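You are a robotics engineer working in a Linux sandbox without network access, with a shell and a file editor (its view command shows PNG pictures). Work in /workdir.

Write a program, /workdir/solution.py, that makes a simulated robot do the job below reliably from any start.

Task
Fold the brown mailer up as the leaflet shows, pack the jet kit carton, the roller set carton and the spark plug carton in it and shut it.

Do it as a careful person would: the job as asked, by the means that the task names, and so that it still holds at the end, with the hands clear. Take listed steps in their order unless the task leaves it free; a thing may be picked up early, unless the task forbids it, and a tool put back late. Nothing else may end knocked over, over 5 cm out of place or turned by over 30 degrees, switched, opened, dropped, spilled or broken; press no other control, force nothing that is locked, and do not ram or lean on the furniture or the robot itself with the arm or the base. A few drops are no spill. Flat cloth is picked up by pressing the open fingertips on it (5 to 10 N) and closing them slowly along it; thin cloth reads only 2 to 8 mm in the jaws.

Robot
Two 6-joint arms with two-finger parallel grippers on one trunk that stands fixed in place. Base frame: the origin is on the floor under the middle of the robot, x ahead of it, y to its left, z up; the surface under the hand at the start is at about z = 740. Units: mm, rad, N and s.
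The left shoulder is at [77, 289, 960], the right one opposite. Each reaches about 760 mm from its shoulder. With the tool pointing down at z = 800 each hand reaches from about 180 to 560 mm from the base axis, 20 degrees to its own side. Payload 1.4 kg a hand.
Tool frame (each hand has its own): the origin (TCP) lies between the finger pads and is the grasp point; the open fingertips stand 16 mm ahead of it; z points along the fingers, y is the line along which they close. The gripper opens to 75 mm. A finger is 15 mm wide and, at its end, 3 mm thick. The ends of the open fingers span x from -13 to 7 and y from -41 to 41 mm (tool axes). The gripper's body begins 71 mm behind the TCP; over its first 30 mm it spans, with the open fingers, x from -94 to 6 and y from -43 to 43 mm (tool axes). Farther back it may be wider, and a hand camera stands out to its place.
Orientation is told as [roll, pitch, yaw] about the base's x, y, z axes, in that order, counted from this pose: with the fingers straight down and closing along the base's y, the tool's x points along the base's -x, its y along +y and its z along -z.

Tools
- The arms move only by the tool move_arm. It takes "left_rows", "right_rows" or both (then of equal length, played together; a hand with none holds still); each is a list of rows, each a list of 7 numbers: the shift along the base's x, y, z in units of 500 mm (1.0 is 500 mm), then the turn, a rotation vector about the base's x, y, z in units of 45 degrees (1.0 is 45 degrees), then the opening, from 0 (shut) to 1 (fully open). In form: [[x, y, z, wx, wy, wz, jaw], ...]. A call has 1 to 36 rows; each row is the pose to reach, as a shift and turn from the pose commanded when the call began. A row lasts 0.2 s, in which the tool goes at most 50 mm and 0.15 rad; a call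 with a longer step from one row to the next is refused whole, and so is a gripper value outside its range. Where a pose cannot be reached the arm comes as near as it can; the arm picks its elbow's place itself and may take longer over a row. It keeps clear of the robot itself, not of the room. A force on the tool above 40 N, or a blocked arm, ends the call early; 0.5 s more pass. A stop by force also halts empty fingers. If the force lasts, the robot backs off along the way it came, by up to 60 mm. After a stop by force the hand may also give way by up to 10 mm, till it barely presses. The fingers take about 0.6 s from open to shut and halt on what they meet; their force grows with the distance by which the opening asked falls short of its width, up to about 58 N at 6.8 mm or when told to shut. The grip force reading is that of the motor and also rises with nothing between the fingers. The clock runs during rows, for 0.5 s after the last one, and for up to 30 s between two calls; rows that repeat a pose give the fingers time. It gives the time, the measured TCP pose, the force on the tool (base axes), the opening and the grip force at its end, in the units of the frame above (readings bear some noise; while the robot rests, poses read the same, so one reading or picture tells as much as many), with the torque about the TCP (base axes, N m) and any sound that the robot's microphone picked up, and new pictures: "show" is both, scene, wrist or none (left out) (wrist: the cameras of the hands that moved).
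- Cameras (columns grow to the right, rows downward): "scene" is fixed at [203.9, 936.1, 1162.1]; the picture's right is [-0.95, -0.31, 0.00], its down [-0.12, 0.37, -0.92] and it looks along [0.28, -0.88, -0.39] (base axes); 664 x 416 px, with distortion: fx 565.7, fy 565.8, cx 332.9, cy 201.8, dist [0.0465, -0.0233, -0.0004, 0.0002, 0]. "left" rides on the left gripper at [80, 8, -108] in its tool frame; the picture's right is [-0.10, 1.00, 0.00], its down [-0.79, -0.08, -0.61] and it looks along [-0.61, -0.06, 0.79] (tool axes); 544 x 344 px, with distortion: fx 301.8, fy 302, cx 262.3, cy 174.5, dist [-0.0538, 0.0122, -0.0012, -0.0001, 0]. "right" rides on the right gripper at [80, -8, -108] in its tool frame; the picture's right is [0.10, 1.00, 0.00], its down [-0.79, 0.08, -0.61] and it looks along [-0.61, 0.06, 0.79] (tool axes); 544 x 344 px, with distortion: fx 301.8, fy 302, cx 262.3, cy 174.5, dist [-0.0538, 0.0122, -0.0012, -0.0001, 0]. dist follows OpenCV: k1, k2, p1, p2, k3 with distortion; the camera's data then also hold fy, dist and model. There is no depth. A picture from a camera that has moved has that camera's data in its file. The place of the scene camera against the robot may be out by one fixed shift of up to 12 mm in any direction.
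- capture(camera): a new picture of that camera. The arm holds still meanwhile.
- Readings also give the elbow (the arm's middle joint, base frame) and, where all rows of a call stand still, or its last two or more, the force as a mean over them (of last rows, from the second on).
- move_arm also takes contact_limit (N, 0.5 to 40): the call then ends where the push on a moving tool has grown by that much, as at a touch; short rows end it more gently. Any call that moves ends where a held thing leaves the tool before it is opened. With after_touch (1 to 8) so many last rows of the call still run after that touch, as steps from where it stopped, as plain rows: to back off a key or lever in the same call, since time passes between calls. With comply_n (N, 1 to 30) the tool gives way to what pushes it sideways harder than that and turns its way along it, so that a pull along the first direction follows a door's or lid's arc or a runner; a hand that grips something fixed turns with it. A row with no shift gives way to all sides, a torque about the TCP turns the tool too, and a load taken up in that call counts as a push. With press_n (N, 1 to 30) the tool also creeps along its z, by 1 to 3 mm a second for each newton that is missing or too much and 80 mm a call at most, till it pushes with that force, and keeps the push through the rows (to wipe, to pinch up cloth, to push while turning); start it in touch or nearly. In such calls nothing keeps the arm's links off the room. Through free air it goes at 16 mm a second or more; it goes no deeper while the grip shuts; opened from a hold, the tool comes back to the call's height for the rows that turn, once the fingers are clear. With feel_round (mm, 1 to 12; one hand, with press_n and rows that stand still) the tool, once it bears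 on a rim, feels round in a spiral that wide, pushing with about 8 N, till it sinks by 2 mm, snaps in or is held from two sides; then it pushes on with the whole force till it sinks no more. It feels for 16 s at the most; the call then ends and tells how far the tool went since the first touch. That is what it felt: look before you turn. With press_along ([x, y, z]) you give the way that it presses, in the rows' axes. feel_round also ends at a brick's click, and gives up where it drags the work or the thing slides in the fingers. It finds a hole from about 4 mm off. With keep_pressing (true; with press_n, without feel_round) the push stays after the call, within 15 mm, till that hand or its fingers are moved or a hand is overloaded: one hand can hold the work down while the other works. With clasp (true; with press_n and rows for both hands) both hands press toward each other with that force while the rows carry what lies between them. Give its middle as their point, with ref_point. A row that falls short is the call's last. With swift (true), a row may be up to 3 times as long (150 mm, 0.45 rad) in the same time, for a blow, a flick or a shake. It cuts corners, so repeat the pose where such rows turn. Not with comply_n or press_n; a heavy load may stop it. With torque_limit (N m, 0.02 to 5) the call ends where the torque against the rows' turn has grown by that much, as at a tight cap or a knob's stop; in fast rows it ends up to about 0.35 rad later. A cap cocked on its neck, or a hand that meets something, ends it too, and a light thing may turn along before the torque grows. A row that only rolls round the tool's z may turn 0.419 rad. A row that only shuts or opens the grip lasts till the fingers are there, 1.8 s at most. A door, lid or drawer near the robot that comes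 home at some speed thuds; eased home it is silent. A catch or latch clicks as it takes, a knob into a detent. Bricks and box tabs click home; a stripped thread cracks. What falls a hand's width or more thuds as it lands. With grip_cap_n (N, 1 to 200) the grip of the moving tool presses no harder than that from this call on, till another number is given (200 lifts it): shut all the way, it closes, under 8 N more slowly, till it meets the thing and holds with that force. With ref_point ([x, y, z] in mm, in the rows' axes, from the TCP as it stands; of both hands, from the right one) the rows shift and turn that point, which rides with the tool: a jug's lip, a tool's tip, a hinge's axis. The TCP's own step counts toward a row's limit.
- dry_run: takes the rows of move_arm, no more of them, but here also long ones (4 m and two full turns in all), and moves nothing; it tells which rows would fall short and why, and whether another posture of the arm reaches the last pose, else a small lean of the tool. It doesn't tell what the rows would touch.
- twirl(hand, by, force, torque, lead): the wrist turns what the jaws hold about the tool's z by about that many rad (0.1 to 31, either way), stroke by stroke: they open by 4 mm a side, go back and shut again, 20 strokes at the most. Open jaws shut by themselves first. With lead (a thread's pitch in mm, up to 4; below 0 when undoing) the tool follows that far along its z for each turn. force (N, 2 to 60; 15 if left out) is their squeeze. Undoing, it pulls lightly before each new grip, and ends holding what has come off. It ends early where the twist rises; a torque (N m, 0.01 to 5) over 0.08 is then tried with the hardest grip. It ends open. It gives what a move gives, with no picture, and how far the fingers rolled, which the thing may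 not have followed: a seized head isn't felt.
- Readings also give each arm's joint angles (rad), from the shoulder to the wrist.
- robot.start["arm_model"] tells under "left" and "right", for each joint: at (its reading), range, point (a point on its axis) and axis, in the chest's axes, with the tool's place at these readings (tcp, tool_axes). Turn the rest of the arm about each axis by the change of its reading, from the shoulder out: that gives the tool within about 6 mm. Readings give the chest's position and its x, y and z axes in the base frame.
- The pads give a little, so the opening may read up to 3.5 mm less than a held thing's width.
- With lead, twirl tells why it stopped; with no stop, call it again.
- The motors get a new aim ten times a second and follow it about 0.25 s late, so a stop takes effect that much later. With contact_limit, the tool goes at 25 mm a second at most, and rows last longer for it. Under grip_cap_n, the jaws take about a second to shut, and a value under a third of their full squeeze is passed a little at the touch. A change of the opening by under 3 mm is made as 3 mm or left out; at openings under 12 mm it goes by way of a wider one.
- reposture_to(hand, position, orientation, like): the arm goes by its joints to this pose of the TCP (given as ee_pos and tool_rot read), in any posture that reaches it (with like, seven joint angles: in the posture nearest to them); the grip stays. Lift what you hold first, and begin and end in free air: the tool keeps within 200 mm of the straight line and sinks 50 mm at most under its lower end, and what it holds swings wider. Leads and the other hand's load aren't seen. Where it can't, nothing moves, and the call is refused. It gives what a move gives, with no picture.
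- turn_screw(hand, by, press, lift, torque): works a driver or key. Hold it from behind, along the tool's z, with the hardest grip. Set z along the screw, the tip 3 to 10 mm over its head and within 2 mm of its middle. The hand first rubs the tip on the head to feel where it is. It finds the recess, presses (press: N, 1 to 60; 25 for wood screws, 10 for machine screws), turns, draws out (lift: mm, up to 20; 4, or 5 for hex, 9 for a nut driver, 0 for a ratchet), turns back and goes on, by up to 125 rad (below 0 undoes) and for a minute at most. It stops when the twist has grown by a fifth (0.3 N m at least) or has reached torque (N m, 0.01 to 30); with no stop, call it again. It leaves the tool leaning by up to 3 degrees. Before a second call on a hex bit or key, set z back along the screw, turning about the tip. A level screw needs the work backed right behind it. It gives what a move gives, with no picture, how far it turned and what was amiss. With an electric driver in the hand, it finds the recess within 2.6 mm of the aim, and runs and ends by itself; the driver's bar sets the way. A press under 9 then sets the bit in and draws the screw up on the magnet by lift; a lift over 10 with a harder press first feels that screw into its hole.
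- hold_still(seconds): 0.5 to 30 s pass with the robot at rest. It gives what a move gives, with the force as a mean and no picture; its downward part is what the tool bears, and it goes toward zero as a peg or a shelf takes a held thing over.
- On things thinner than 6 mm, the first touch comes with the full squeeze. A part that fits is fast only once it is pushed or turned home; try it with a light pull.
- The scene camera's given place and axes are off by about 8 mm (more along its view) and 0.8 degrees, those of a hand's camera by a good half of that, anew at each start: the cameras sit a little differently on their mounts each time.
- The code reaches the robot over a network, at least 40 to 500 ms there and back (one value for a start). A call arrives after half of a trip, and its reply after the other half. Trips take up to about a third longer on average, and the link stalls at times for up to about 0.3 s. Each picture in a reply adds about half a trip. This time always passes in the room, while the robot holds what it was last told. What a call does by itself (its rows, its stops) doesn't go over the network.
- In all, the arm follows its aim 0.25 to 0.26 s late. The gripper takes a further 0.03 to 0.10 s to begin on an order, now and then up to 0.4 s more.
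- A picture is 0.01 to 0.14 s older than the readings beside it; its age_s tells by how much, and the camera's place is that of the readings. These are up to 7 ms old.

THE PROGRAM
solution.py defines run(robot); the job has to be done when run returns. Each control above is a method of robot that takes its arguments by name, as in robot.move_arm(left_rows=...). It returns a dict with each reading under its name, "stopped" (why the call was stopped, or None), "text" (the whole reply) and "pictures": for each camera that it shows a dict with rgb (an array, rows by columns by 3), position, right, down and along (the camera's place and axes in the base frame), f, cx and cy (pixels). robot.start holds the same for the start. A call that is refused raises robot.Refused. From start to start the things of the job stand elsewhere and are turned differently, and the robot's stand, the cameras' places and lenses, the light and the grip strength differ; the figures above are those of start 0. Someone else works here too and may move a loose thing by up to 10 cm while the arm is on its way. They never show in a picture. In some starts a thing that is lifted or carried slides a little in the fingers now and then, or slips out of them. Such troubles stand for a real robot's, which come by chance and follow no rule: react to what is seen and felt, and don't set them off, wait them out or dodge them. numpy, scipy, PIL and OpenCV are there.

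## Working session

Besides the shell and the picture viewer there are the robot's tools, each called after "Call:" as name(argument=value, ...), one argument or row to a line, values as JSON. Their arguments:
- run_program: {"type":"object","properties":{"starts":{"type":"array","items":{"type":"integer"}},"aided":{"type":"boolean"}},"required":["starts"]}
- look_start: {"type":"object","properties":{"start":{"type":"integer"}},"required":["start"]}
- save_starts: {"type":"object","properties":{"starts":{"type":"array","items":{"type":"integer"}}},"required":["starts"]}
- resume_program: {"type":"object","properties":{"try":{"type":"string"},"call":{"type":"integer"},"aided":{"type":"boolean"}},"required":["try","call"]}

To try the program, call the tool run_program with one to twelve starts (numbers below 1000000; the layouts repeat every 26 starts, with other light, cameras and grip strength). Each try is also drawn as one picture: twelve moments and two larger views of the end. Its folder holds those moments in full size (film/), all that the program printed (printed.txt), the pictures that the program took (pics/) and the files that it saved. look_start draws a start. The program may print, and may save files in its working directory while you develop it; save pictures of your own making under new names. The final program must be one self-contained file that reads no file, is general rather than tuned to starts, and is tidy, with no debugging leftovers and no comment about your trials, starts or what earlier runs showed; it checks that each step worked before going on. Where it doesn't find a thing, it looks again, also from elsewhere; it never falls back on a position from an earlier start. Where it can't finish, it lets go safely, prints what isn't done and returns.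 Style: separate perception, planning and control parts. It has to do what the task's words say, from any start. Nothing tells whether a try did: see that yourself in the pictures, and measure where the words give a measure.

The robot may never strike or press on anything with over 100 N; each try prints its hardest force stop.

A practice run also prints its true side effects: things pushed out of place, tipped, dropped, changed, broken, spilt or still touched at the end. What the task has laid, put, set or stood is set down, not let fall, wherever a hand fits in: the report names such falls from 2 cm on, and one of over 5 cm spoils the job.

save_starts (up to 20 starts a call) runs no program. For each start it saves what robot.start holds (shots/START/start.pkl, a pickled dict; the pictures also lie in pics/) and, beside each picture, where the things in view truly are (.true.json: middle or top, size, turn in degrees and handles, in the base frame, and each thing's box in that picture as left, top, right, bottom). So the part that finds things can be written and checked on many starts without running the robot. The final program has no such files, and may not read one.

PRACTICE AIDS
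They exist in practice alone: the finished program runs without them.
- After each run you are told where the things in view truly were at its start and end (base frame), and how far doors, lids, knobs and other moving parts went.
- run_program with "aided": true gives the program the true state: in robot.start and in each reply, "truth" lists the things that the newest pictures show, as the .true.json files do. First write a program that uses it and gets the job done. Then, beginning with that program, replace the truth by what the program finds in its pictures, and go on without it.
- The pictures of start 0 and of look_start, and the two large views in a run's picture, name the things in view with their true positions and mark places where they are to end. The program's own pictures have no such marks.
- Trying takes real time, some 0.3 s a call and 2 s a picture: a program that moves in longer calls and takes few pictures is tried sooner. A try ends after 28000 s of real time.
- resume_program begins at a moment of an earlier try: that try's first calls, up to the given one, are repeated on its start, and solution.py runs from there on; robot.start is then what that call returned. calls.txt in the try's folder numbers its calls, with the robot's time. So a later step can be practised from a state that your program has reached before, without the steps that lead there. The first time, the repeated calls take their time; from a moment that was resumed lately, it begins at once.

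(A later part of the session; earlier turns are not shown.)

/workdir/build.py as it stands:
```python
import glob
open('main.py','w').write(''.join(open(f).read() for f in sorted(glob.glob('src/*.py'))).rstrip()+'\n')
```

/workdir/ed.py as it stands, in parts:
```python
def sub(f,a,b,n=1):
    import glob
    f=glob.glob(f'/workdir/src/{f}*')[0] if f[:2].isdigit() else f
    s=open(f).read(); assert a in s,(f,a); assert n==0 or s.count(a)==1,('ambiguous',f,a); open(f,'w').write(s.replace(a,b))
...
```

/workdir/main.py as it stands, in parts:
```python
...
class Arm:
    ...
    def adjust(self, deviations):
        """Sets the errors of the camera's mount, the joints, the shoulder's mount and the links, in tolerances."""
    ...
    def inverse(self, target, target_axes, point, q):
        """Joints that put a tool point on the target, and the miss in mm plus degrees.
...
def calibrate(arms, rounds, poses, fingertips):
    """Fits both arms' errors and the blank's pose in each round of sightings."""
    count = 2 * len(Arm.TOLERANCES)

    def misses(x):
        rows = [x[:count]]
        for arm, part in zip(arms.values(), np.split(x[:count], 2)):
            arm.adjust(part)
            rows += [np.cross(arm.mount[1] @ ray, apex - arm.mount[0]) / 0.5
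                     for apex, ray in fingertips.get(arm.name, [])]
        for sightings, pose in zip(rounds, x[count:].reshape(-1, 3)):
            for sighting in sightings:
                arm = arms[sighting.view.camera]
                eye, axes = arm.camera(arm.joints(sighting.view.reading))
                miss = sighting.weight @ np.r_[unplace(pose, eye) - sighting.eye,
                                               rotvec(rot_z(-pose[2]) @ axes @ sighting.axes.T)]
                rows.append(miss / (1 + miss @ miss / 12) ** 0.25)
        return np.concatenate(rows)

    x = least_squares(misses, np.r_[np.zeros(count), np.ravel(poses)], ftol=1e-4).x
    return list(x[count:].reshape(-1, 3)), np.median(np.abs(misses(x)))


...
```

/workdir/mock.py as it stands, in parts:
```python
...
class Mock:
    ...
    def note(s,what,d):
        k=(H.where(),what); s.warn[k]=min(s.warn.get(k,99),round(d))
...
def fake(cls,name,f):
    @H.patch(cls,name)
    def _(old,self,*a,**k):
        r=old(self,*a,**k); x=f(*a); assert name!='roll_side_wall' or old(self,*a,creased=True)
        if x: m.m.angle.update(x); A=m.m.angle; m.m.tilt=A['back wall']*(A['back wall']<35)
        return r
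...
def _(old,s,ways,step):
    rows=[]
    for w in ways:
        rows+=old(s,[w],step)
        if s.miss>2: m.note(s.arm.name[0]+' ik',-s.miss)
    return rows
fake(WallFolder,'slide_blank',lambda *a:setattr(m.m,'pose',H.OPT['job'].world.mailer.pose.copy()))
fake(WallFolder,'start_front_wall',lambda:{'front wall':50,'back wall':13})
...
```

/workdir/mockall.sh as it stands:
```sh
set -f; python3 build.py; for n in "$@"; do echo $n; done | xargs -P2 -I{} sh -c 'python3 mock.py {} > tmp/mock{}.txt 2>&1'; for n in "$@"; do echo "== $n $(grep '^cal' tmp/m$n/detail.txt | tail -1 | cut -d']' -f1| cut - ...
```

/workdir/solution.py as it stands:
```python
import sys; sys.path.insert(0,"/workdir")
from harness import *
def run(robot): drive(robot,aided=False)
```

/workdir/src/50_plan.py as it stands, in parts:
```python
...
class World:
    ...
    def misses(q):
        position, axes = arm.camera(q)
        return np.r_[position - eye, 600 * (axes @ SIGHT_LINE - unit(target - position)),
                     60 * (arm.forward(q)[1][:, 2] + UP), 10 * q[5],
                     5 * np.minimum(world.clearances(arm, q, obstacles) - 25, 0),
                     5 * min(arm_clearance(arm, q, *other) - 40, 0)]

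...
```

```bash
cd /workdir && cat > tmp/e.py <<'E'
from ed import *
sub('30','''    return list(x[count:].reshape(-1, 3)), np.median(np.abs(misses(x)))
''','''    for arm, part in zip(arms.values(), np.split(x[:count], 2)):
        arm.adjust(part)
    return list(x[count:].reshape(-1, 3))
''')
sub('/workdir/mock.py',"        if s.miss>2: m.note(s.arm.name[0]+' ik',-s.miss)","        miss=s.arm.inverse(w.at,w.axes,s.point,s.aim)[1]\n        if miss>2: m.note(s.arm.name[0]+' ik',-miss)")
sub('/workdir/mock.py',"fake(WallFolder,'slide_blank'","Skill.check_grip=lambda *a,**k:None\nfake(WallFolder,'slide_blank'")
E
PYTHONPATH=. python3 tmp/e.py; sed -n '/^def carton_blobs/,$p' src/35_table.py; sed -n '/^def grip_axes/,$p' src/50_plan.py; SKIP='crease_front_ear\|views_from' sh mockall.sh 23 19
```

```text
def carton_blobs(view, hidden, table, name):
    """Patches of a carton's colour: their extents all round, and which of those nothing cuts off."""
    kind = CARTONS[name]
    hue, saturation, brightness = relative_colour(without_glare(view.rgb, table), table, 1.0)
    strength = saturation * (hue > kind.hues[0]) * (hue < kind.hues[1])
    strength *= (brightness > -1.3) & (hidden == 0)
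    mask = cv2.morphologyEx((strength > kind.saturation).astype(np.uint8), cv2.MORPH_OPEN, np.ones((3, 3)))
    strength *= cv2.dilate(mask, np.ones((5, 5)))
    count, labels = cv2.connectedComponents(cv2.dilate(mask, np.ones((9, 9))))
    cut = cv2.dilate(np.pad(hidden[1:-1, 1:-1], 1, constant_values=1), np.ones((7, 7)))
    blobs = []
    for label in np.nonzero(np.bincount(labels[mask > 0], minlength=count) > 40)[0]:
        patch = strength * (labels == label)
        pale, vivid = np.percentile(patch[patch > kind.saturation], (30, 70))
        pixels = np.argwhere(patch > max(kind.saturation, min(0.65 * pale, 0.45 * vivid)))[:, ::-1]
        hull = cv2.convexHull(pixels.astype(np.int32))[:, 0]
        shadow = view.on_plane(hull, TABLE + 12)[:, :2].astype(np.float32)
        if vivid > 1.6 * kind.saturation and 400 < cv2.contourArea(shadow) < 12000:
            reach = hull @ COMPASS.T
            farthest = hull[reach.argmax(0)]
            blobs.append(Blob(view, (shadow.min(0) + shadow.max(0)) / 2, vivid, reach.max(0),
                              cut[farthest[:, 1], farthest[:, 0]] == 0))
    return blobs


def fit_carton(name, blobs, floor):
    """The carton that best fits patches of its colour, and the mean miss in mm."""
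    def misses(pose, size):
        corners = Carton(name, pose, size, floor).corners()
        rows = []
        for blob in blobs:
            excess = (blob.view.project(corners)[0] @ COMPASS.T).max(0) - blob.extents
            scale = np.linalg.norm(blob.view.eye - corners.mean(0)) / blob.view.focal[0]
            rows.append(scale * np.where(blob.whole, excess, np.minimum(excess, 0)))
        return np.concatenate(rows)

    a, b, c = CARTONS[name].size
    fits = []
    for size, doubt in (((a, b, c), 1.0), ((a, c, b), 1.5), ((b, c, a), 2.0)):
        yaw = min(range(0, 180, 15), key=lambda turn: np.std(misses(np.r_[blobs[0].centre, turn], size)))
        fit = least_squares(misses, np.r_[blobs[0].centre, yaw], args=(size,), loss="soft_l1", ftol=1e-3)
        miss = np.abs(fit.fun).sum() / sum(blob.whole.sum() for blob in blobs)
        fits.append((Carton(name, fit.x, size, floor), miss * doubt))
    return min(fits, key=lambda fit: fit[1])


def find_carton(views, colours, name, floor=0.0):
    """The carton as the views show it; None if they do not show it well enough."""
    blobs = [blob for view in views for blob in carton_blobs(view, view.hidden, colours[view.camera], name)]
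    blobs.sort(key=lambda blob: np.linalg.norm(blob.view.eye[:2] - blob.centre) - 15 * blob.whole.sum())
    best, best_score = None, 0.0
    while blobs and blobs[0].whole.sum() >= 16:
        near = [np.linalg.norm(blob.centre - blobs[0].centre) < 45 for blob in blobs]
        group = [blob for blob, member in zip(blobs, near) if member]
        blobs = [blob for blob, member in zip(blobs, near) if not member]
        carton, miss = fit_carton(name, [b for b in group if b.view.camera == group[0].view.camera][:2], floor)
        score = min(len(group), 3) * (5.5 - miss) * group[0].vividness ** 2
        if score > best_score:
            best, best_score = carton, score
    return best


def find_packed(views, colours, name, pose):
    """The carton as it is seen through the mouth of the box; None if it is not in there."""
    blobs = []
    for view in views:
        mouth = view.project(place(pose, at_height(mirrored([(-59, 94), (59, 94)]), 74)))[0]
        hidden = view.hidden | cv2.fillConvexPoly(np.ones_like(view.hidden), mouth.astype(np.int32), 0)
        blobs += sorted(carton_blobs(view, hidden, colours[view.camera], name), key=lambda blob: blob.vividness)[-1:]
    return fit_carton(name, blobs, CARD)[0] if any(blob.whole.any() for blob in blobs) else None


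def grip_axes(yaw, pitch):
    """Tool axes that close across the direction yaw, with the wrist leaning back from it."""
    return rot_z(yaw) @ hand_axes(0, -pitch)


class Grip(namedtuple("Grip", "hand turn pitch offset")):
    """A grip across a carton's width: turned from the carton's yaw, pitched, and that far off its middle."""

    def on(self, carton):
        """The fingertips' place and the tool's axes."""
        return (place(carton.pose, vec(self.offset, 0, carton.floor + 6)),
                grip_axes(carton.pose[2] + self.turn, self.pitch))

    def cost(self, arms, world, carton):
        arm, (at, axes) = arms[self.hand], self.on(carton)
        q, miss = arm.posture(at, axes, FINGERTIP)
        miss += 0.3 * arm.inverse(at + 45 * UP, axes, FINGERTIP, q)[1]
        tight = np.maximum(vec(15, 0, 10, 25) - world.clearances(arm, q, world.obstacles()), 0)
        return (miss + abs(q[5]) / 4 + tight @ vec(0.25, 0, 0.1, 0.3) + 2.5 * (self.offset != 0)
                + 3 * world.missed_grips.count((carton.name, self)))


def easiest_grips(arms, world, carton, pitches, off_centre=False):
    """Each hand's best grip with its cost, the better one first.

    The pitches come in the order of liking, and each hand prefers its own side of the mailer."""
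    side = unplace(world.mailer.pose, place(carton.pose, UP))[1]
    offsets = vec(0, 1, -1) * (carton.size[0] / 2 - 16) if off_centre else [0]

    def rated(*choices):
        grip = Grip(*choices)
        liking = max(0, -SIGN[grip.hand] * side) / 40 + pitches.index(grip.pitch) / 2
        return grip.cost(arms, world, carton) + liking, grip

    return sorted(min(rated(hand, *rest) for rest in product((0, 180), pitches, offsets)) for hand in HANDS)


def free_spot(arms, world, carton, keep_clear, grip):
    """A place nearby where a hand can set a carton down clear of the polygons, and take it again."""
    table = world.table
    usable = (table.distances(keep_clear) > 70) & (table.support > 55) & (table.room > 85)
    spots = table.grid[::3, ::3][usable[::3, ::3]][:, :2]
    heading = spots - arms[grip.hand].points[0, :2]
    effort = np.linalg.norm(spots - carton.pose[:2], axis=1) + 2 * np.abs(np.linalg.norm(heading, axis=1) - 380)
    best, least = None, 5.0
    for k in np.argsort(effort)[:200:2]:
        yaw = np.degrees(np.arctan2(*heading[k, ::-1])) - grip.turn
        moved = carton._replace(pose=np.r_[spots[k], yaw], floor=0.0)
        cost = max(grip._replace(pitch=pitch, offset=0).cost(arms, world, moved) for pitch in {grip.pitch, 30})
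        if cost < least:
            best, least = moved, cost
        if least < 1:
            break
    return best


== 23 [384.5   0.1  -0.  g6 ALL DONE
== 19 [384.9  45.1   0.1 g3 ALL DONE
```

```bash
cd /workdir && python3 build.py && cp main.py solution.py && cp main.py tmp/v1.py && grep -c "harness\|open(" solution.py
```

```text
0
```

Call:
run_program(
  starts=[208,210,212,213,217,218,221,222,224,230,231,232],
)

```text
start 208: the program ran to its end; ended at 1077 s after 512 calls; force stops 0; side effects: none; picture: runs/068_start208/film.png
truly, at the start (base frame, mm): brown mailer middle [437.0, -18.0, 741.0], turned -115.0 degrees; jet kit carton middle [391.0, 440.0, 748.0], turned 58.0 degrees; brown mailer inside top [441.0, -19.0, 743.0], turned -115.0 degrees; roller set carton middle [488.0, -307.0, 749.0], turned 85.0 degrees; spark plug carton middle [394.0, -336.0, 750.0], turned -95.0 degrees; brown mailer right inner wall middle [346.0, -217.0, 741.0], turned to 0.0 degrees (shut 90.0, open 0.0); brown mailer right wall top middle [362.0, -181.0, 741.0], turned to 0.0 degrees (shut 90.0, open 0.0); brown mailer right outer wall middle [379.0, -145.0, 741.0], turned to 0.0 degrees (shut 90.0, open 0.0); brown mailer right front ear middle [296.0, -93.0, 741.0], turned to -0.0 degrees (shut 90.0, open 0.0); brown mailer front wall middle [349.0, 23.0, 741.0], turned to 0.0 degrees (shut 90.0, open 0.0); brown mailer right back ear middle [472.0, -174.0, 741.0], turned to 0.0 degrees (shut 90.0, open 0.0); brown mailer left front ear middle [403.0, 139.0, 741.0], turned to -0.0 degrees (shut 90.0, open 0.0); brown mailer right lid wing middle [564.0, -208.0, 741.0], turned to 0.0 degrees (shut 90.0, open 0.0); brown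 mailer back wall middle [526.0, -59.0, 741.0], turned to -0.0 degrees (shut 90.0, open 0.0); brown mailer left outer wall middle [496.0, 109.0, 741.0], turned to 0.0 degrees (shut 90.0, open 0.0); brown mailer left wall top middle [513.0, 146.0, 741.0], turned to 0.0 degrees (shut 90.0, open 0.0)
truly, at the end (base frame, mm): brown mailer right wall top middle [375.0, -102.0, 815.0], turned to 79.9 degrees (shut 90.0, open 0.0); brown mailer left wall top middle [369.0, 99.0, 815.0], turned to 80.8 degrees (shut 90.0, open 0.0); brown mailer right front ear middle [341.0, -103.0, 777.0], turned to 89.6 degrees (shut 90.0, open 0.0); brown mailer left front ear middle [335.0, 97.0, 777.0], turned to 89.7 degrees (shut 90.0, open 0.0); brown mailer right outer wall middle [375.0, -105.0, 778.0], turned to 89.7 degrees (shut 90.0, open 0.0); brown mailer left outer wall middle [369.0, 102.0, 778.0], turned to 89.7 degrees (shut 90.0, open 0.0); brown mailer right inner wall middle [375.0, -98.0, 780.0], turned to 99.5 degrees (shut 90.0, open 0.0); brown mailer left inner wall middle [369.0, 95.0, 780.0], turned to 98.6 degrees (shut 90.0, open 0.0); brown mailer right lid wing middle [376.0, -89.0, 785.0], turned to 99.1 degrees (shut 90.0, open 0.0); brown mailer left lid wing middle [371.0, 86.0, 785.0], turned to 98.5 degrees (shut 90.0, open 0.0); brown mailer lid middle [373.0, -2.0, 812.0], turned to 91.3 degrees (shut 90.0, open 0.0); brown mailer front wall middle [310.0, -3.0, 778.0], turned to 89.3 degrees (shut 90.0, open 0.0); brown mailer tuck flap middle [313.0, -3.0, 777.0], turned to 88.4 degrees (shut 90.0, open 0.0); brown mailer back wall middle [433.0, 0.0, 778.0], turned to 90.9 degrees (shut 90.0, open 0.0)
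truly, parts that move: brown mailer right inner wall turns from 90 (shut) to 0 (open) degrees: 0 at the start, 0 to 110.2 on the way, 99.5 at the end; brown mailer right wall top turns from 90 (shut) to 0 (open) degrees: 0 at the start, 0 to 99.4 on the way, 79.9 at the end; brown mailer right outer wall turns from 90 (shut) to 0 (open) degrees: 0 at the start, 0 to 90.4 on the way, 89.7 at the end; brown mailer right front ear turns from 90 (shut) to 0 (open) degrees: -0 at the start, -29.7 to 153.1 on the way, 89.6 at the end; brown mailer front wall turns from 90 (shut) to 0 (open) degrees: 0 at the start, 0 to 147.6 on the way, 89.3 at the end; brown mailer right back ear turns from 90 (shut) to 0 (open) degrees: 0 at the start, 0 to 166.1 on the way, 89.6 at the end; brown mailer left front ear turns from 90 (shut) to 0 (open) degrees: -0 at the start, -29.7 to 152.5 on the way, 89.7 at the end; brown mailer right lid wing turns from 90 (shut) to 0 (open) degrees: 0 at the start, 0 to 167.9 on the way, 99.1 at the end
The mailer is folded, packed and shut.

start 210: the program ran to its end; ended at 1276 s after 518 calls; force stops 0; side effects: none; picture: runs/068_start210/film.png
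truly, at the start (base frame, mm): brown mailer middle [306.0, 158.0, 741.0], turned -70.0 degrees; jet kit carton middle [351.0, 485.0, 748.0], turned -101.0 degrees; brown mailer inside top [309.0, 159.0, 743.0], turned -70.0 degrees; roller set carton middle [490.0, -228.0, 749.0], turned 68.0 degrees; spark plug carton middle [300.0, -173.0, 750.0], turned -156.0 degrees; brown mailer right front ear middle [259.0, 5.0, 741.0], turned to -0.0 degrees (shut 90.0, open 0.0); brown mailer left back ear middle [352.0, 311.0, 741.0], turned to 0.0 degrees (shut 90.0, open 0.0); brown mailer right outer wall middle [354.0, 26.0, 741.0], turned to 0.0 degrees (shut 90.0, open 0.0); brown mailer right wall top middle [368.0, -11.0, 741.0], turned to 0.0 degrees (shut 90.0, open 0.0); brown mailer left lid wing middle [447.0, 337.0, 741.0], turned to 0.0 degrees (shut 90.0, open 0.0); brown mailer right inner wall middle [381.0, -48.0, 741.0], turned to 0.0 degrees (shut 90.0, open 0.0); brown mailer left outer wall middle [257.0, 289.0, 741.0], turned to 0.0 degrees (shut 90.0, open 0.0); brown mailer back wall middle [398.0, 192.0, 741.0], turned to -0.0 degrees (shut 90.0, open 0.0); brown mailer left wall top middle [244.0, 327.0, 741.0], turned to 0.0 degrees (shut 90.0, open 0.0); brown mailer left inner wall middle [230.0, 363.0, 741.0], turned to 0.0 degrees (shut 90.0, open 0.0); brown mailer lid middle [488.0, 225.0, 741.0], turned to -0.0 degrees (shut 90.0, open 0.0)
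truly, at the end (base frame, mm): brown mailer left wall top middle [363.0, 108.0, 815.0], turned to 80.5 degrees (shut 90.0, open 0.0); brown mailer right wall top middle [366.0, -92.0, 815.0], turned to 82.6 degrees (shut 90.0, open 0.0); brown mailer left front ear middle [329.0, 108.0, 777.0], turned to 89.8 degrees (shut 90.0, open 0.0); brown mailer left outer wall middle [363.0, 112.0, 778.0], turned to 89.7 degrees (shut 90.0, open 0.0); brown mailer left inner wall middle [363.0, 104.0, 780.0], turned to 98.9 degrees (shut 90.0, open 0.0); brown mailer left lid wing middle [364.0, 96.0, 785.0], turned to 99.3 degrees (shut 90.0, open 0.0); brown mailer right outer wall middle [366.0, -95.0, 778.0], turned to 89.7 degrees (shut 90.0, open 0.0); brown mailer right inner wall middle [366.0, -88.0, 779.0], turned to 96.8 degrees (shut 90.0, open 0.0); brown mailer right lid wing middle [367.0, -81.0, 785.0], turned to 96.9 degrees (shut 90.0, open 0.0); brown mailer lid middle [365.0, 8.0, 812.0], turned to 91.2 degrees (shut 90.0, open 0.0); brown mailer front wall middle [303.0, 7.0, 778.0], turned to 89.3 degrees (shut 90.0, open 0.0); brown mailer tuck flap middle [306.0, 7.0, 777.0], turned to 88.5 degrees (shut 90.0, open 0.0); brown mailer back wall middle [425.0, 9.0, 778.0], turned to 91.0 degrees (shut 90.0, open 0.0)
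truly, parts that move: brown mailer right front ear turns from 90 (shut) to 0 (open) degrees: -0 at the start, -27.9 to 147.9 on the way, 89.6 at the end; brown mailer left back ear turns from 90 (shut) to 0 (open) degrees: 0 at the start, -0.5 to 162 on the way, 89.6 at the end; brown mailer right outer wall turns from 90 (shut) to 0 (open) degrees: 0 at the start, 0 to 90.3 on the way, 89.7 at the end; brown mailer right wall top turns from 90 (shut) to 0 (open) degrees: 0 at the start, 0 to 99.4 on the way, 82.6 at the end; brown mailer left lid wing turns from 90 (shut) to 0 (open) degrees: 0 at the start, 0 to 167.8 on the way, 99.3 at the end; brown mailer right inner wall turns from 90 (shut) to 0 (open) degrees: 0 at the start, 0 to 98.7 on the way, 96.8 at the end; brown mailer left outer wall turns from 90 (shut) to 0 (open) degrees: 0 at the start, 0 to 90.3 on the way, 89.7 at the end; brown mailer back wall turns from 90 (shut) to 0 (open) degrees: -0 at the start, -0 to 91.1 on the way, 91 at the end
Trying again to pack the jet kit carton: the jet kit carton has moved.
The mailer is folded, packed and shut.

start 212: the program ran to its end; ended at 1192 s after 531 calls; force stops 0; side effects: none; picture: runs/068_start212/film.png
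truly, at the start (base frame, mm): brown mailer middle [417.0, 199.0, 741.0], turned -98.0 degrees; jet kit carton middle [346.0, 499.0, 748.0], turned -97.0 degrees; brown mailer inside top [421.0, 199.0, 743.0], turned -98.0 degrees; roller set carton middle [513.0, -182.0, 749.0], turned -138.0 degrees; spark plug carton middle [356.0, -268.0, 750.0], turned 0.0 degrees; brown mailer front wall middle [321.0, 213.0, 741.0], turned to 0.0 degrees (shut 90.0, open 0.0); brown mailer right inner wall middle [387.0, -18.0, 741.0], turned to 0.0 degrees (shut 90.0, open 0.0); brown mailer right front ear middle [304.0, 86.0, 741.0], turned to -0.0 degrees (shut 90.0, open 0.0); brown mailer right wall top middle [392.0, 21.0, 741.0], turned to 0.0 degrees (shut 90.0, open 0.0); brown mailer left front ear middle [339.0, 339.0, 741.0], turned to -0.0 degrees (shut 90.0, open 0.0); brown mailer right outer wall middle [398.0, 61.0, 741.0], turned to 0.0 degrees (shut 90.0, open 0.0); brown mailer left outer wall middle [437.0, 338.0, 741.0], turned to 0.0 degrees (shut 90.0, open 0.0); brown mailer left wall top middle [442.0, 377.0, 741.0], turned to 0.0 degrees (shut 90.0, open 0.0); brown mailer back wall middle [515.0, 186.0, 741.0], turned to -0.0 degrees (shut 90.0, open 0.0); brown mailer right back ear middle [495.0, 60.0, 741.0], turned to 0.0 degrees (shut 90.0, open 0.0); brown mailer left inner wall middle [448.0, 416.0, 741.0], turned to 0.0 degrees (shut 90.0, open 0.0)
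truly, at the end (base frame, mm): brown mailer middle [367.0, 2.0, 741.0], turned -88.0 degrees; brown mailer left wall top middle [364.0, 102.0, 815.0], turned to 80.8 degrees (shut 90.0, open 0.0); brown mailer right wall top middle [371.0, -98.0, 815.0], turned to 82.0 degrees (shut 90.0, open 0.0); brown mailer left front ear middle [330.0, 101.0, 777.0], turned to 89.6 degrees (shut 90.0, open 0.0); brown mailer left outer wall middle [364.0, 105.0, 778.0], turned to 89.7 degrees (shut 90.0, open 0.0); brown mailer right outer wall middle [371.0, -102.0, 778.0], turned to 89.7 degrees (shut 90.0, open 0.0); brown mailer left inner wall middle [364.0, 98.0, 780.0], turned to 98.5 degrees (shut 90.0, open 0.0); brown mailer left lid wing middle [366.0, 90.0, 785.0], turned to 97.3 degrees (shut 90.0, open 0.0); brown mailer right inner wall middle [371.0, -95.0, 779.0], turned to 97.4 degrees (shut 90.0, open 0.0); brown mailer right lid wing middle [372.0, -88.0, 785.0], turned to 94.7 degrees (shut 90.0, open 0.0); brown mailer lid middle [368.0, 2.0, 812.0], turned to 91.2 degrees (shut 90.0, open 0.0); brown mailer front wall middle [306.0, 0.0, 778.0], turned to 89.3 degrees (shut 90.0, open 0.0); brown mailer tuck flap middle [309.0, 0.0, 777.0], turned to 88.5 degrees (shut 90.0, open 0.0); brown mailer back wall middle [428.0, 4.0, 778.0], turned to 91.0 degrees (shut 90.0, open 0.0)
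truly, parts that move: brown mailer front wall turns from 90 (shut) to 0 (open) degrees: 0 at the start, 0 to 147.1 on the way, 89.3 at the end; brown mailer right inner wall turns from 90 (shut) to 0 (open) degrees: 0 at the start, 0 to 99.9 on the way, 97.4 at the end; brown mailer right front ear turns from 90 (shut) to 0 (open) degrees: -0 at the start, -27.9 to 150.4 on the way, 89.6 at the end; brown mailer right wall top turns from 90 (shut) to 0 (open) degrees: 0 at the start, -0.1 to 99.4 on the way, 82 at the end; brown mailer left front ear turns from 90 (shut) to 0 (open) degrees: -0 at the start, -27.9 to 149.7 on the way, 89.6 at the end; brown mailer right outer wall turns from 90 (shut) to 0 (open) degrees: 0 at the start, 0 to 90.3 on the way, 89.7 at the end; brown mailer left outer wall turns from 90 (shut) to 0 (open) degrees: 0 at the start, 0 to 90.4 on the way, 89.7 at the end; brown mailer left wall top turns from 90 (shut) to 0 (open) degrees: 0 at the start, 0 to 99.7 on the way, 80.8 at the end
The mailer is folded, packed and shut.

start 213: the program ran to its end; ended at 1098 s after 547 calls; force stops 0; side effects: none; picture: runs/068_start213/film.png
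truly, at the start (base frame, mm): brown mailer middle [422.0, -209.0, 741.0], turned -156.0 degrees; jet kit carton middle [600.0, 39.0, 748.0], turned 42.0 degrees; brown mailer inside top [423.0, -213.0, 743.0], turned -156.0 degrees; roller set carton middle [296.0, -501.0, 749.0], turned 129.0 degrees; spark plug carton middle [143.0, -460.0, 750.0], turned 156.0 degrees; brown mailer right lid wing middle [391.0, -436.0, 741.0], turned to 0.0 degrees (shut 90.0, open 0.0); brown mailer right back ear middle [344.0, -349.0, 741.0], turned to 0.0 degrees (shut 90.0, open 0.0); brown mailer front wall middle [382.0, -120.0, 741.0], turned to 0.0 degrees (shut 90.0, open 0.0); brown mailer right front ear middle [266.0, -173.0, 741.0], turned to -0.0 degrees (shut 90.0, open 0.0); brown mailer right wall top middle [257.0, -282.0, 741.0], turned to 0.0 degrees (shut 90.0, open 0.0); brown mailer right inner wall middle [221.0, -298.0, 741.0], turned to 0.0 degrees (shut 90.0, open 0.0); brown mailer right outer wall middle [294.0, -266.0, 741.0], turned to 0.0 degrees (shut 90.0, open 0.0); brown mailer lid middle [500.0, -387.0, 741.0], turned to -0.0 degrees (shut 90.0, open 0.0); brown mailer back wall middle [461.0, -299.0, 741.0], turned to -0.0 degrees (shut 90.0, open 0.0); brown mailer tuck flap middle [538.0, -472.0, 741.0], turned to -0.0 degrees (shut 90.0, open 0.0); brown mailer left front ear middle [499.0, -69.0, 741.0], turned to -0.0 degrees (shut 90.0, open 0.0)
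truly, at the end (base frame, mm): brown mailer middle [392.0, -48.0, 741.0], turned -83.0 degrees; brown mailer right wall top middle [404.0, -147.0, 815.0], turned to 82.4 degrees (shut 90.0, open 0.0); brown mailer right front ear middle [370.0, -151.0, 777.0], turned to 89.6 degrees (shut 90.0, open 0.0); brown mailer right outer wall middle [404.0, -151.0, 778.0], turned to 89.7 degrees (shut 90.0, open 0.0); brown mailer right inner wall middle [403.0, -143.0, 779.0], turned to 97.0 degrees (shut 90.0, open 0.0); brown mailer right lid wing middle [404.0, -136.0, 785.0], turned to 97.0 degrees (shut 90.0, open 0.0); brown mailer left wall top middle [381.0, 52.0, 815.0], turned to 80.9 degrees (shut 90.0, open 0.0); brown mailer lid middle [393.0, -48.0, 812.0], turned to 91.2 degrees (shut 90.0, open 0.0); brown mailer front wall middle [331.0, -55.0, 778.0], turned to 89.4 degrees (shut 90.0, open 0.0); brown mailer tuck flap middle [334.0, -55.0, 777.0], turned to 88.4 degrees (shut 90.0, open 0.0); brown mailer left front ear middle [347.0, 48.0, 777.0], turned to 89.6 degrees (shut 90.0, open 0.0); brown mailer left outer wall middle [380.0, 55.0, 778.0], turned to 89.7 degrees (shut 90.0, open 0.0); brown mailer left inner wall middle [381.0, 48.0, 780.0], turned to 98.5 degrees (shut 90.0, open 0.0); brown mailer left lid wing middle [383.0, 40.0, 785.0], turned to 98.4 degrees (shut 90.0, open 0.0); brown mailer back wall middle [453.0, -41.0, 778.0], turned to 91.0 degrees (shut 90.0, open 0.0)
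truly, parts that move: brown mailer right lid wing turns from 90 (shut) to 0 (open) degrees: 0 at the start, 0 to 163.7 on the way, 97 at the end; brown mailer right back ear turns from 90 (shut) to 0 (open) degrees: 0 at the start, -0.4 to 161.5 on the way, 89.6 at the end; brown mailer front wall turns from 90 (shut) to 0 (open) degrees: 0 at the start, 0 to 147 on the way, 89.4 at the end; brown mailer right front ear turns from 90 (shut) to 0 (open) degrees: -0 at the start, -27.9 to 150 on the way, 89.6 at the end; brown mailer right wall top turns from 90 (shut) to 0 (open) degrees: 0 at the start, 0 to 99.3 on the way, 82.4 at the end; brown mailer right inner wall turns from 90 (shut) to 0 (open) degrees: 0 at the start, 0 to 109.9 on the way, 97 at the end; brown mailer right outer wall turns from 90 (shut) to 0 (open) degrees: 0 at the start, -0.1 to 90.4 on the way, 89.7 at the end; brown mailer lid turns from 90 (shut) to 0 (open) degrees: -0 at the start, -20.6 to 91.3 on the way, 91.2 at the end
Trying again to pack the roller set carton: the hand missed the roller set carton.
Trying again to pack the roller set carton: the roller set carton has moved.
The mailer is folded, packed and shut.

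start 217: the program ran to its end; ended at 1194 s after 531 calls; force stops 0; side effects: none; picture: runs/068_start217/film.png
truly, at the start (base frame, mm): brown mailer middle [327.0, 144.0, 741.0], turned -121.0 degrees; jet kit carton middle [300.0, 447.0, 748.0], turned 141.0 degrees; brown mailer inside top [331.0, 142.0, 743.0], turned -121.0 degrees; roller set carton middle [396.0, -222.0, 749.0], turned -117.0 degrees; spark plug carton middle [232.0, -219.0, 750.0], turned -122.0 degrees; brown mailer right wall top middle [235.0, -10.0, 741.0], turned to 0.0 degrees (shut 90.0, open 0.0); brown mailer right inner wall middle [215.0, -44.0, 741.0], turned to 0.0 degrees (shut 90.0, open 0.0); brown mailer right outer wall middle [255.0, 24.0, 741.0], turned to 0.0 degrees (shut 90.0, open 0.0); brown mailer left front ear middle [310.0, 303.0, 741.0], turned to -0.0 degrees (shut 90.0, open 0.0); brown mailer right back ear middle [345.0, -15.0, 741.0], turned to 0.0 degrees (shut 90.0, open 0.0); brown mailer front wall middle [244.0, 194.0, 741.0], turned to 0.0 degrees (shut 90.0, open 0.0); brown mailer left outer wall middle [400.0, 264.0, 741.0], turned to 0.0 degrees (shut 90.0, open 0.0); brown mailer left wall top middle [420.0, 298.0, 741.0], turned to 0.0 degrees (shut 90.0, open 0.0); brown mailer right front ear middle [179.0, 84.0, 741.0], turned to -0.0 degrees (shut 90.0, open 0.0); brown mailer left inner wall middle [440.0, 332.0, 741.0], turned to 0.0 degrees (shut 90.0, open 0.0); brown mailer right lid wing middle [433.0, -59.0, 741.0], turned to 0.0 degrees (shut 90.0, open 0.0)
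truly, at the end (base frame, mm): brown mailer right wall top middle [367.0, -105.0, 815.0], turned to 81.9 degrees (shut 90.0, open 0.0); brown mailer left wall top middle [367.0, 96.0, 815.0], turned to 81.0 degrees (shut 90.0, open 0.0); brown mailer right outer wall middle [367.0, -108.0, 778.0], turned to 89.7 degrees (shut 90.0, open 0.0); brown mailer left front ear middle [333.0, 96.0, 777.0], turned to 89.6 degrees (shut 90.0, open 0.0); brown mailer right inner wall middle [367.0, -101.0, 779.0], turned to 97.5 degrees (shut 90.0, open 0.0); brown mailer left outer wall middle [367.0, 99.0, 778.0], turned to 89.7 degrees (shut 90.0, open 0.0); brown mailer right lid wing middle [369.0, -92.0, 785.0], turned to 99.6 degrees (shut 90.0, open 0.0); brown mailer left inner wall middle [367.0, 92.0, 780.0], turned to 98.3 degrees (shut 90.0, open 0.0); brown mailer left lid wing middle [368.0, 84.0, 785.0], turned to 97.9 degrees (shut 90.0, open 0.0); brown mailer lid middle [367.0, -4.0, 812.0], turned to 91.2 degrees (shut 90.0, open 0.0); brown mailer front wall middle [305.0, -5.0, 778.0], turned to 89.3 degrees (shut 90.0, open 0.0); brown mailer tuck flap middle [308.0, -5.0, 777.0], turned to 88.5 degrees (shut 90.0, open 0.0); brown mailer back wall middle [428.0, -4.0, 778.0], turned to 91.0 degrees (shut 90.0, open 0.0)
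truly, parts that move: brown mailer right wall top turns from 90 (shut) to 0 (open) degrees: 0 at the start, 0 to 99.2 on the way, 81.9 at the end; brown mailer right inner wall turns from 90 (shut) to 0 (open) degrees: 0 at the start, 0 to 110.8 on the way, 97.5 at the end; brown mailer right outer wall turns from 90 (shut) to 0 (open) degrees: 0 at the start, 0 to 90.4 on the way, 89.7 at the end; brown mailer left front ear turns from 90 (shut) to 0 (open) degrees: -0 at the start, -27.9 to 149.2 on the way, 89.6 at the end; brown mailer right back ear turns from 90 (shut) to 0 (open) degrees: 0 at the start, -0.4 to 160.7 on the way, 89.6 at the end; brown mailer front wall turns from 90 (shut) to 0 (open) degrees: 0 at the start, 0 to 147 on the way, 89.3 at the end; brown mailer left outer wall turns from 90 (shut) to 0 (open) degrees: 0 at the start, 0 to 90.3 on the way, 89.7 at the end; brown mailer left wall top turns from 90 (shut) to 0 (open) degrees: 0 at the start, 0 to 99.5 on the way, 81 at the end
The mailer is folded, packed and shut.

start 218: the program ran to its end; ended at 1101 s after 549 calls; force stops 0; side effects: none; picture: runs/068_start218/film.png
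truly, at the start (base frame, mm): brown mailer middle [470.0, -240.0, 741.0], turned -174.0 degrees; jet kit carton middle [655.0, -77.0, 748.0], turned 132.0 degrees; brown mailer inside top [470.0, -244.0, 743.0], turned -174.0 degrees; roller set carton middle [276.0, -589.0, 749.0], turned -102.0 degrees; spark plug carton middle [60.0, -501.0, 750.0], turned -164.0 degrees; brown mailer right back ear middle [353.0, -350.0, 741.0], turned to 0.0 degrees (shut 90.0, open 0.0); brown mailer right lid wing middle [371.0, -446.0, 741.0], turned to 0.0 degrees (shut 90.0, open 0.0); brown mailer right inner wall middle [252.0, -263.0, 741.0], turned to 0.0 degrees (shut 90.0, open 0.0); brown mailer right wall top middle [291.0, -259.0, 741.0], turned to 0.0 degrees (shut 90.0, open 0.0); brown mailer right front ear middle [333.0, -157.0, 741.0], turned to -0.0 degrees (shut 90.0, open 0.0); brown mailer right outer wall middle [331.0, -255.0, 741.0], turned to 0.0 degrees (shut 90.0, open 0.0); brown mailer back wall middle [480.0, -338.0, 741.0], turned to -0.0 degrees (shut 90.0, open 0.0); brown mailer front wall middle [460.0, -143.0, 741.0], turned to 0.0 degrees (shut 90.0, open 0.0); brown mailer lid middle [490.0, -434.0, 741.0], turned to -0.0 degrees (shut 90.0, open 0.0); brown mailer tuck flap middle [499.0, -526.0, 741.0], turned to -0.0 degrees (shut 90.0, open 0.0); brown mailer left front ear middle [587.0, -131.0, 741.0], turned to -0.0 degrees (shut 90.0, open 0.0)
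truly, at the end (base frame, mm): brown mailer middle [392.0, -96.0, 741.0], turned -87.0 degrees; brown mailer right wall top middle [398.0, -196.0, 815.0], turned to 81.7 degrees (shut 90.0, open 0.0); brown mailer right front ear middle [363.0, -198.0, 777.0], turned to 89.6 degrees (shut 90.0, open 0.0); brown mailer right outer wall middle [398.0, -199.0, 778.0], turned to 89.7 degrees (shut 90.0, open 0.0); brown mailer right lid wing middle [398.0, -185.0, 785.0], turned to 96.3 degrees (shut 90.0, open 0.0); brown mailer right inner wall middle [397.0, -192.0, 780.0], turned to 97.6 degrees (shut 90.0, open 0.0); brown mailer lid middle [392.0, -96.0, 812.0], turned to 91.3 degrees (shut 90.0, open 0.0); brown mailer front wall middle [330.0, -100.0, 778.0], turned to 89.4 degrees (shut 90.0, open 0.0); brown mailer tuck flap middle [333.0, -99.0, 777.0], turned to 88.4 degrees (shut 90.0, open 0.0); brown mailer back wall middle [453.0, -93.0, 778.0], turned to 90.9 degrees (shut 90.0, open 0.0); brown mailer left wall top middle [387.0, 4.0, 815.0], turned to 81.1 degrees (shut 90.0, open 0.0); brown mailer left front ear middle [352.0, 2.0, 777.0], turned to 89.6 degrees (shut 90.0, open 0.0); brown mailer left lid wing middle [389.0, -7.0, 785.0], turned to 96.9 degrees (shut 90.0, open 0.0); brown mailer left outer wall middle [386.0, 7.0, 778.0], turned to 89.7 degrees (shut 90.0, open 0.0); brown mailer left inner wall middle [387.0, 0.0, 780.0], turned to 98.3 degrees (shut 90.0, open 0.0)
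truly, parts that move: brown mailer right back ear turns from 90 (shut) to 0 (open) degrees: 0 at the start, 0 to 161.8 on the way, 89.6 at the end; brown mailer right lid wing turns from 90 (shut) to 0 (open) degrees: 0 at the start, 0 to 163.3 on the way, 96.3 at the end; brown mailer right inner wall turns from 90 (shut) to 0 (open) degrees: 0 at the start, 0 to 109 on the way, 97.6 at the end; brown mailer right wall top turns from 90 (shut) to 0 (open) degrees: 0 at the start, 0 to 97.9 on the way, 81.7 at the end; brown mailer right front ear turns from 90 (shut) to 0 (open) degrees: -0 at the start, -27.9 to 149.8 on the way, 89.6 at the end; brown mailer right outer wall turns from 90 (shut) to 0 (open) degrees: 0 at the start, 0 to 90.4 on the way, 89.7 at the end; brown mailer back wall turns from 90 (shut) to 0 (open) degrees: -0 at the start, -0 to 91.1 on the way, 90.9 at the end; brown mailer front wall turns from 90 (shut) to 0 (open) degrees: 0 at the start, 0 to 147.1 on the way, 89.4 at the end
The mailer is folded, packed and shut.

start 221: the program ran to its end; ended at 1075 s after 534 calls; force stops 0; side effects: none; picture: runs/068_start221/film.png
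truly, at the start (base frame, mm): brown mailer middle [418.0, 111.0, 741.0], turned -123.0 degrees; jet kit carton middle [360.0, 397.0, 748.0], turned 14.0 degrees; brown mailer inside top [421.0, 109.0, 743.0], turned -123.0 degrees; roller set carton middle [461.0, -269.0, 749.0], turned 139.0 degrees; spark plug carton middle [313.0, -285.0, 750.0], turned 125.0 degrees; brown mailer front wall middle [336.0, 164.0, 741.0], turned to 0.0 degrees (shut 90.0, open 0.0); brown mailer right inner wall middle [298.0, -73.0, 741.0], turned to 0.0 degrees (shut 90.0, open 0.0); brown mailer right wall top middle [319.0, -40.0, 741.0], turned to 0.0 degrees (shut 90.0, open 0.0); brown mailer right front ear middle [267.0, 57.0, 741.0], turned to -0.0 degrees (shut 90.0, open 0.0); brown mailer right outer wall middle [341.0, -6.0, 741.0], turned to 0.0 degrees (shut 90.0, open 0.0); brown mailer right back ear middle [429.0, -49.0, 741.0], turned to 0.0 degrees (shut 90.0, open 0.0); brown mailer left front ear middle [406.0, 271.0, 741.0], turned to -0.0 degrees (shut 90.0, open 0.0); brown mailer left outer wall middle [494.0, 228.0, 741.0], turned to 0.0 degrees (shut 90.0, open 0.0); brown mailer right lid wing middle [515.0, -96.0, 741.0], turned to 0.0 degrees (shut 90.0, open 0.0); brown mailer back wall middle [500.0, 57.0, 741.0], turned to -0.0 degrees (shut 90.0, open 0.0); brown mailer left wall top middle [516.0, 261.0, 741.0], turned to 0.0 degrees (shut 90.0, open 0.0)
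truly, at the end (base frame, mm): brown mailer right wall top middle [373.0, -102.0, 815.0], turned to 81.6 degrees (shut 90.0, open 0.0); brown mailer left wall top middle [372.0, 98.0, 815.0], turned to 82.1 degrees (shut 90.0, open 0.0); brown mailer left front ear middle [338.0, 98.0, 777.0], turned to 89.6 degrees (shut 90.0, open 0.0); brown mailer right outer wall middle [373.0, -105.0, 778.0], turned to 89.7 degrees (shut 90.0, open 0.0); brown mailer left outer wall middle [372.0, 102.0, 778.0], turned to 89.7 degrees (shut 90.0, open 0.0); brown mailer right inner wall middle [373.0, -98.0, 780.0], turned to 97.8 degrees (shut 90.0, open 0.0); brown mailer right lid wing middle [374.0, -91.0, 785.0], turned to 96.9 degrees (shut 90.0, open 0.0); brown mailer left inner wall middle [372.0, 94.0, 779.0], turned to 97.2 degrees (shut 90.0, open 0.0); brown mailer left lid wing middle [374.0, 86.0, 785.0], turned to 97.7 degrees (shut 90.0, open 0.0); brown mailer lid middle [373.0, -2.0, 812.0], turned to 91.2 degrees (shut 90.0, open 0.0); brown mailer front wall middle [311.0, -2.0, 778.0], turned to 89.3 degrees (shut 90.0, open 0.0); brown mailer tuck flap middle [314.0, -2.0, 777.0], turned to 88.5 degrees (shut 90.0, open 0.0); brown mailer back wall middle [433.0, -2.0, 778.0], turned to 91.0 degrees (shut 90.0, open 0.0)
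truly, parts that move: brown mailer front wall turns from 90 (shut) to 0 (open) degrees: 0 at the start, 0 to 147.2 on the way, 89.3 at the end; brown mailer right inner wall turns from 90 (shut) to 0 (open) degrees: 0 at the start, 0 to 108.6 on the way, 97.8 at the end; brown mailer right wall top turns from 90 (shut) to 0 (open) degrees: 0 at the start, 0 to 99.4 on the way, 81.6 at the end; brown mailer right front ear turns from 90 (shut) to 0 (open) degrees: -0 at the start, -27.9 to 150.1 on the way, 89.6 at the end; brown mailer right outer wall turns from 90 (shut) to 0 (open) degrees: 0 at the start, 0 to 90.4 on the way, 89.7 at the end; brown mailer right back ear turns from 90 (shut) to 0 (open) degrees: 0 at the start, -0.9 to 161.4 on the way, 89.6 at the end; brown mailer left front ear turns from 90 (shut) to 0 (open) degrees: -0 at the start, -27.9 to 153.4 on the way, 89.6 at the end; brown mailer left outer wall turns from 90 (shut) to 0 (open) degrees: 0 at the start, 0 to 90.4 on the way, 89.7 at the end
Trying again to pack the spark plug carton: stopped in row 8 (right hand): the held thing left the tool; the commanded pose is now the measured one.
Trying again to pack the spark plug carton: the spark plug carton has moved.
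The mailer is folded, packed and shut.

start 222: the program ran to its end; ended at 977 s after 503 calls; force stops 0; side effects: none; picture: runs/068_start222/film.png
truly, at the start (base frame, mm): brown mailer middle [302.0, 62.0, 741.0], turned -115.0 degrees; jet kit carton middle [305.0, 448.0, 748.0], turned -37.0 degrees; brown mailer inside top [306.0, 60.0, 743.0], turned -115.0 degrees; roller set carton middle [411.0, -316.0, 749.0], turned -15.0 degrees; spark plug carton middle [271.0, -278.0, 750.0], turned 59.0 degrees; brown mailer left outer wall middle [362.0, 188.0, 741.0], turned to 0.0 degrees (shut 90.0, open 0.0); brown mailer left wall top middle [379.0, 224.0, 741.0], turned to 0.0 degrees (shut 90.0, open 0.0); brown mailer left back ear middle [444.0, 135.0, 741.0], turned to 0.0 degrees (shut 90.0, open 0.0); brown mailer left inner wall middle [396.0, 259.0, 741.0], turned to 0.0 degrees (shut 90.0, open 0.0); brown mailer left front ear middle [270.0, 218.0, 741.0], turned to -0.0 degrees (shut 90.0, open 0.0); brown mailer back wall middle [391.0, 19.0, 741.0], turned to -0.0 degrees (shut 90.0, open 0.0); brown mailer front wall middle [214.0, 104.0, 741.0], turned to 0.0 degrees (shut 90.0, open 0.0); brown mailer right wall top middle [225.0, -101.0, 741.0], turned to 0.0 degrees (shut 90.0, open 0.0); brown mailer right outer wall middle [242.0, -65.0, 741.0], turned to 0.0 degrees (shut 90.0, open 0.0); brown mailer right inner wall middle [208.0, -136.0, 741.0], turned to 0.0 degrees (shut 90.0, open 0.0); brown mailer right back ear middle [334.0, -95.0, 741.0], turned to 0.0 degrees (shut 90.0, open 0.0)
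truly, at the end (base frame, mm): brown mailer right wall top middle [372.0, -101.0, 815.0], turned to 81.8 degrees (shut 90.0, open 0.0); brown mailer left wall top middle [370.0, 99.0, 815.0], turned to 80.5 degrees (shut 90.0, open 0.0); brown mailer left front ear middle [335.0, 98.0, 777.0], turned to 89.6 degrees (shut 90.0, open 0.0); brown mailer right outer wall middle [372.0, -105.0, 778.0], turned to 89.7 degrees (shut 90.0, open 0.0); brown mailer left outer wall middle [370.0, 102.0, 778.0], turned to 89.7 degrees (shut 90.0, open 0.0); brown mailer right inner wall middle [372.0, -98.0, 780.0], turned to 97.6 degrees (shut 90.0, open 0.0); brown mailer left inner wall middle [370.0, 95.0, 780.0], turned to 98.9 degrees (shut 90.0, open 0.0); brown mailer right lid wing middle [373.0, -90.0, 785.0], turned to 97.7 degrees (shut 90.0, open 0.0); brown mailer left lid wing middle [371.0, 87.0, 785.0], turned to 97.1 degrees (shut 90.0, open 0.0); brown mailer lid middle [371.0, -1.0, 812.0], turned to 91.2 degrees (shut 90.0, open 0.0); brown mailer front wall middle [309.0, -2.0, 778.0], turned to 89.3 degrees (shut 90.0, open 0.0); brown mailer tuck flap middle [312.0, -2.0, 777.0], turned to 88.5 degrees (shut 90.0, open 0.0); brown mailer back wall middle [432.0, -1.0, 778.0], turned to 91.0 degrees (shut 90.0, open 0.0)
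truly, parts that move: brown mailer left outer wall turns from 90 (shut) to 0 (open) degrees: 0 at the start, 0 to 90.3 on the way, 89.7 at the end; brown mailer left wall top turns from 90 (shut) to 0 (open) degrees: 0 at the start, 0 to 99.4 on the way, 80.5 at the end; brown mailer left back ear turns from 90 (shut) to 0 (open) degrees: 0 at the start, 0 to 163.9 on the way, 90 at the end; brown mailer left inner wall turns from 90 (shut) to 0 (open) degrees: 0 at the start, 0 to 111 on the way, 98.9 at the end; brown mailer left front ear turns from 90 (shut) to 0 (open) degrees: -0 at the start, -34.5 to 149.3 on the way, 89.6 at the end; brown mailer back wall turns from 90 (shut) to 0 (open) degrees: -0 at the start, -0 to 91.1 on the way, 91 at the end; brown mailer front wall turns from 90 (shut) to 0 (open) degrees: 0 at the start, 0 to 148.7 on the way, 89.3 at the end; brown mailer right wall top turns from 90 (shut) to 0 (open) degrees: 0 at the start, 0 to 99.3 on the way, 81.8 at the end
The mailer is folded, packed and shut.

start 224: the program ran to its end; ended at 1015 s after 506 calls; force stops 0; side effects: none; picture: runs/068_start224/film.png
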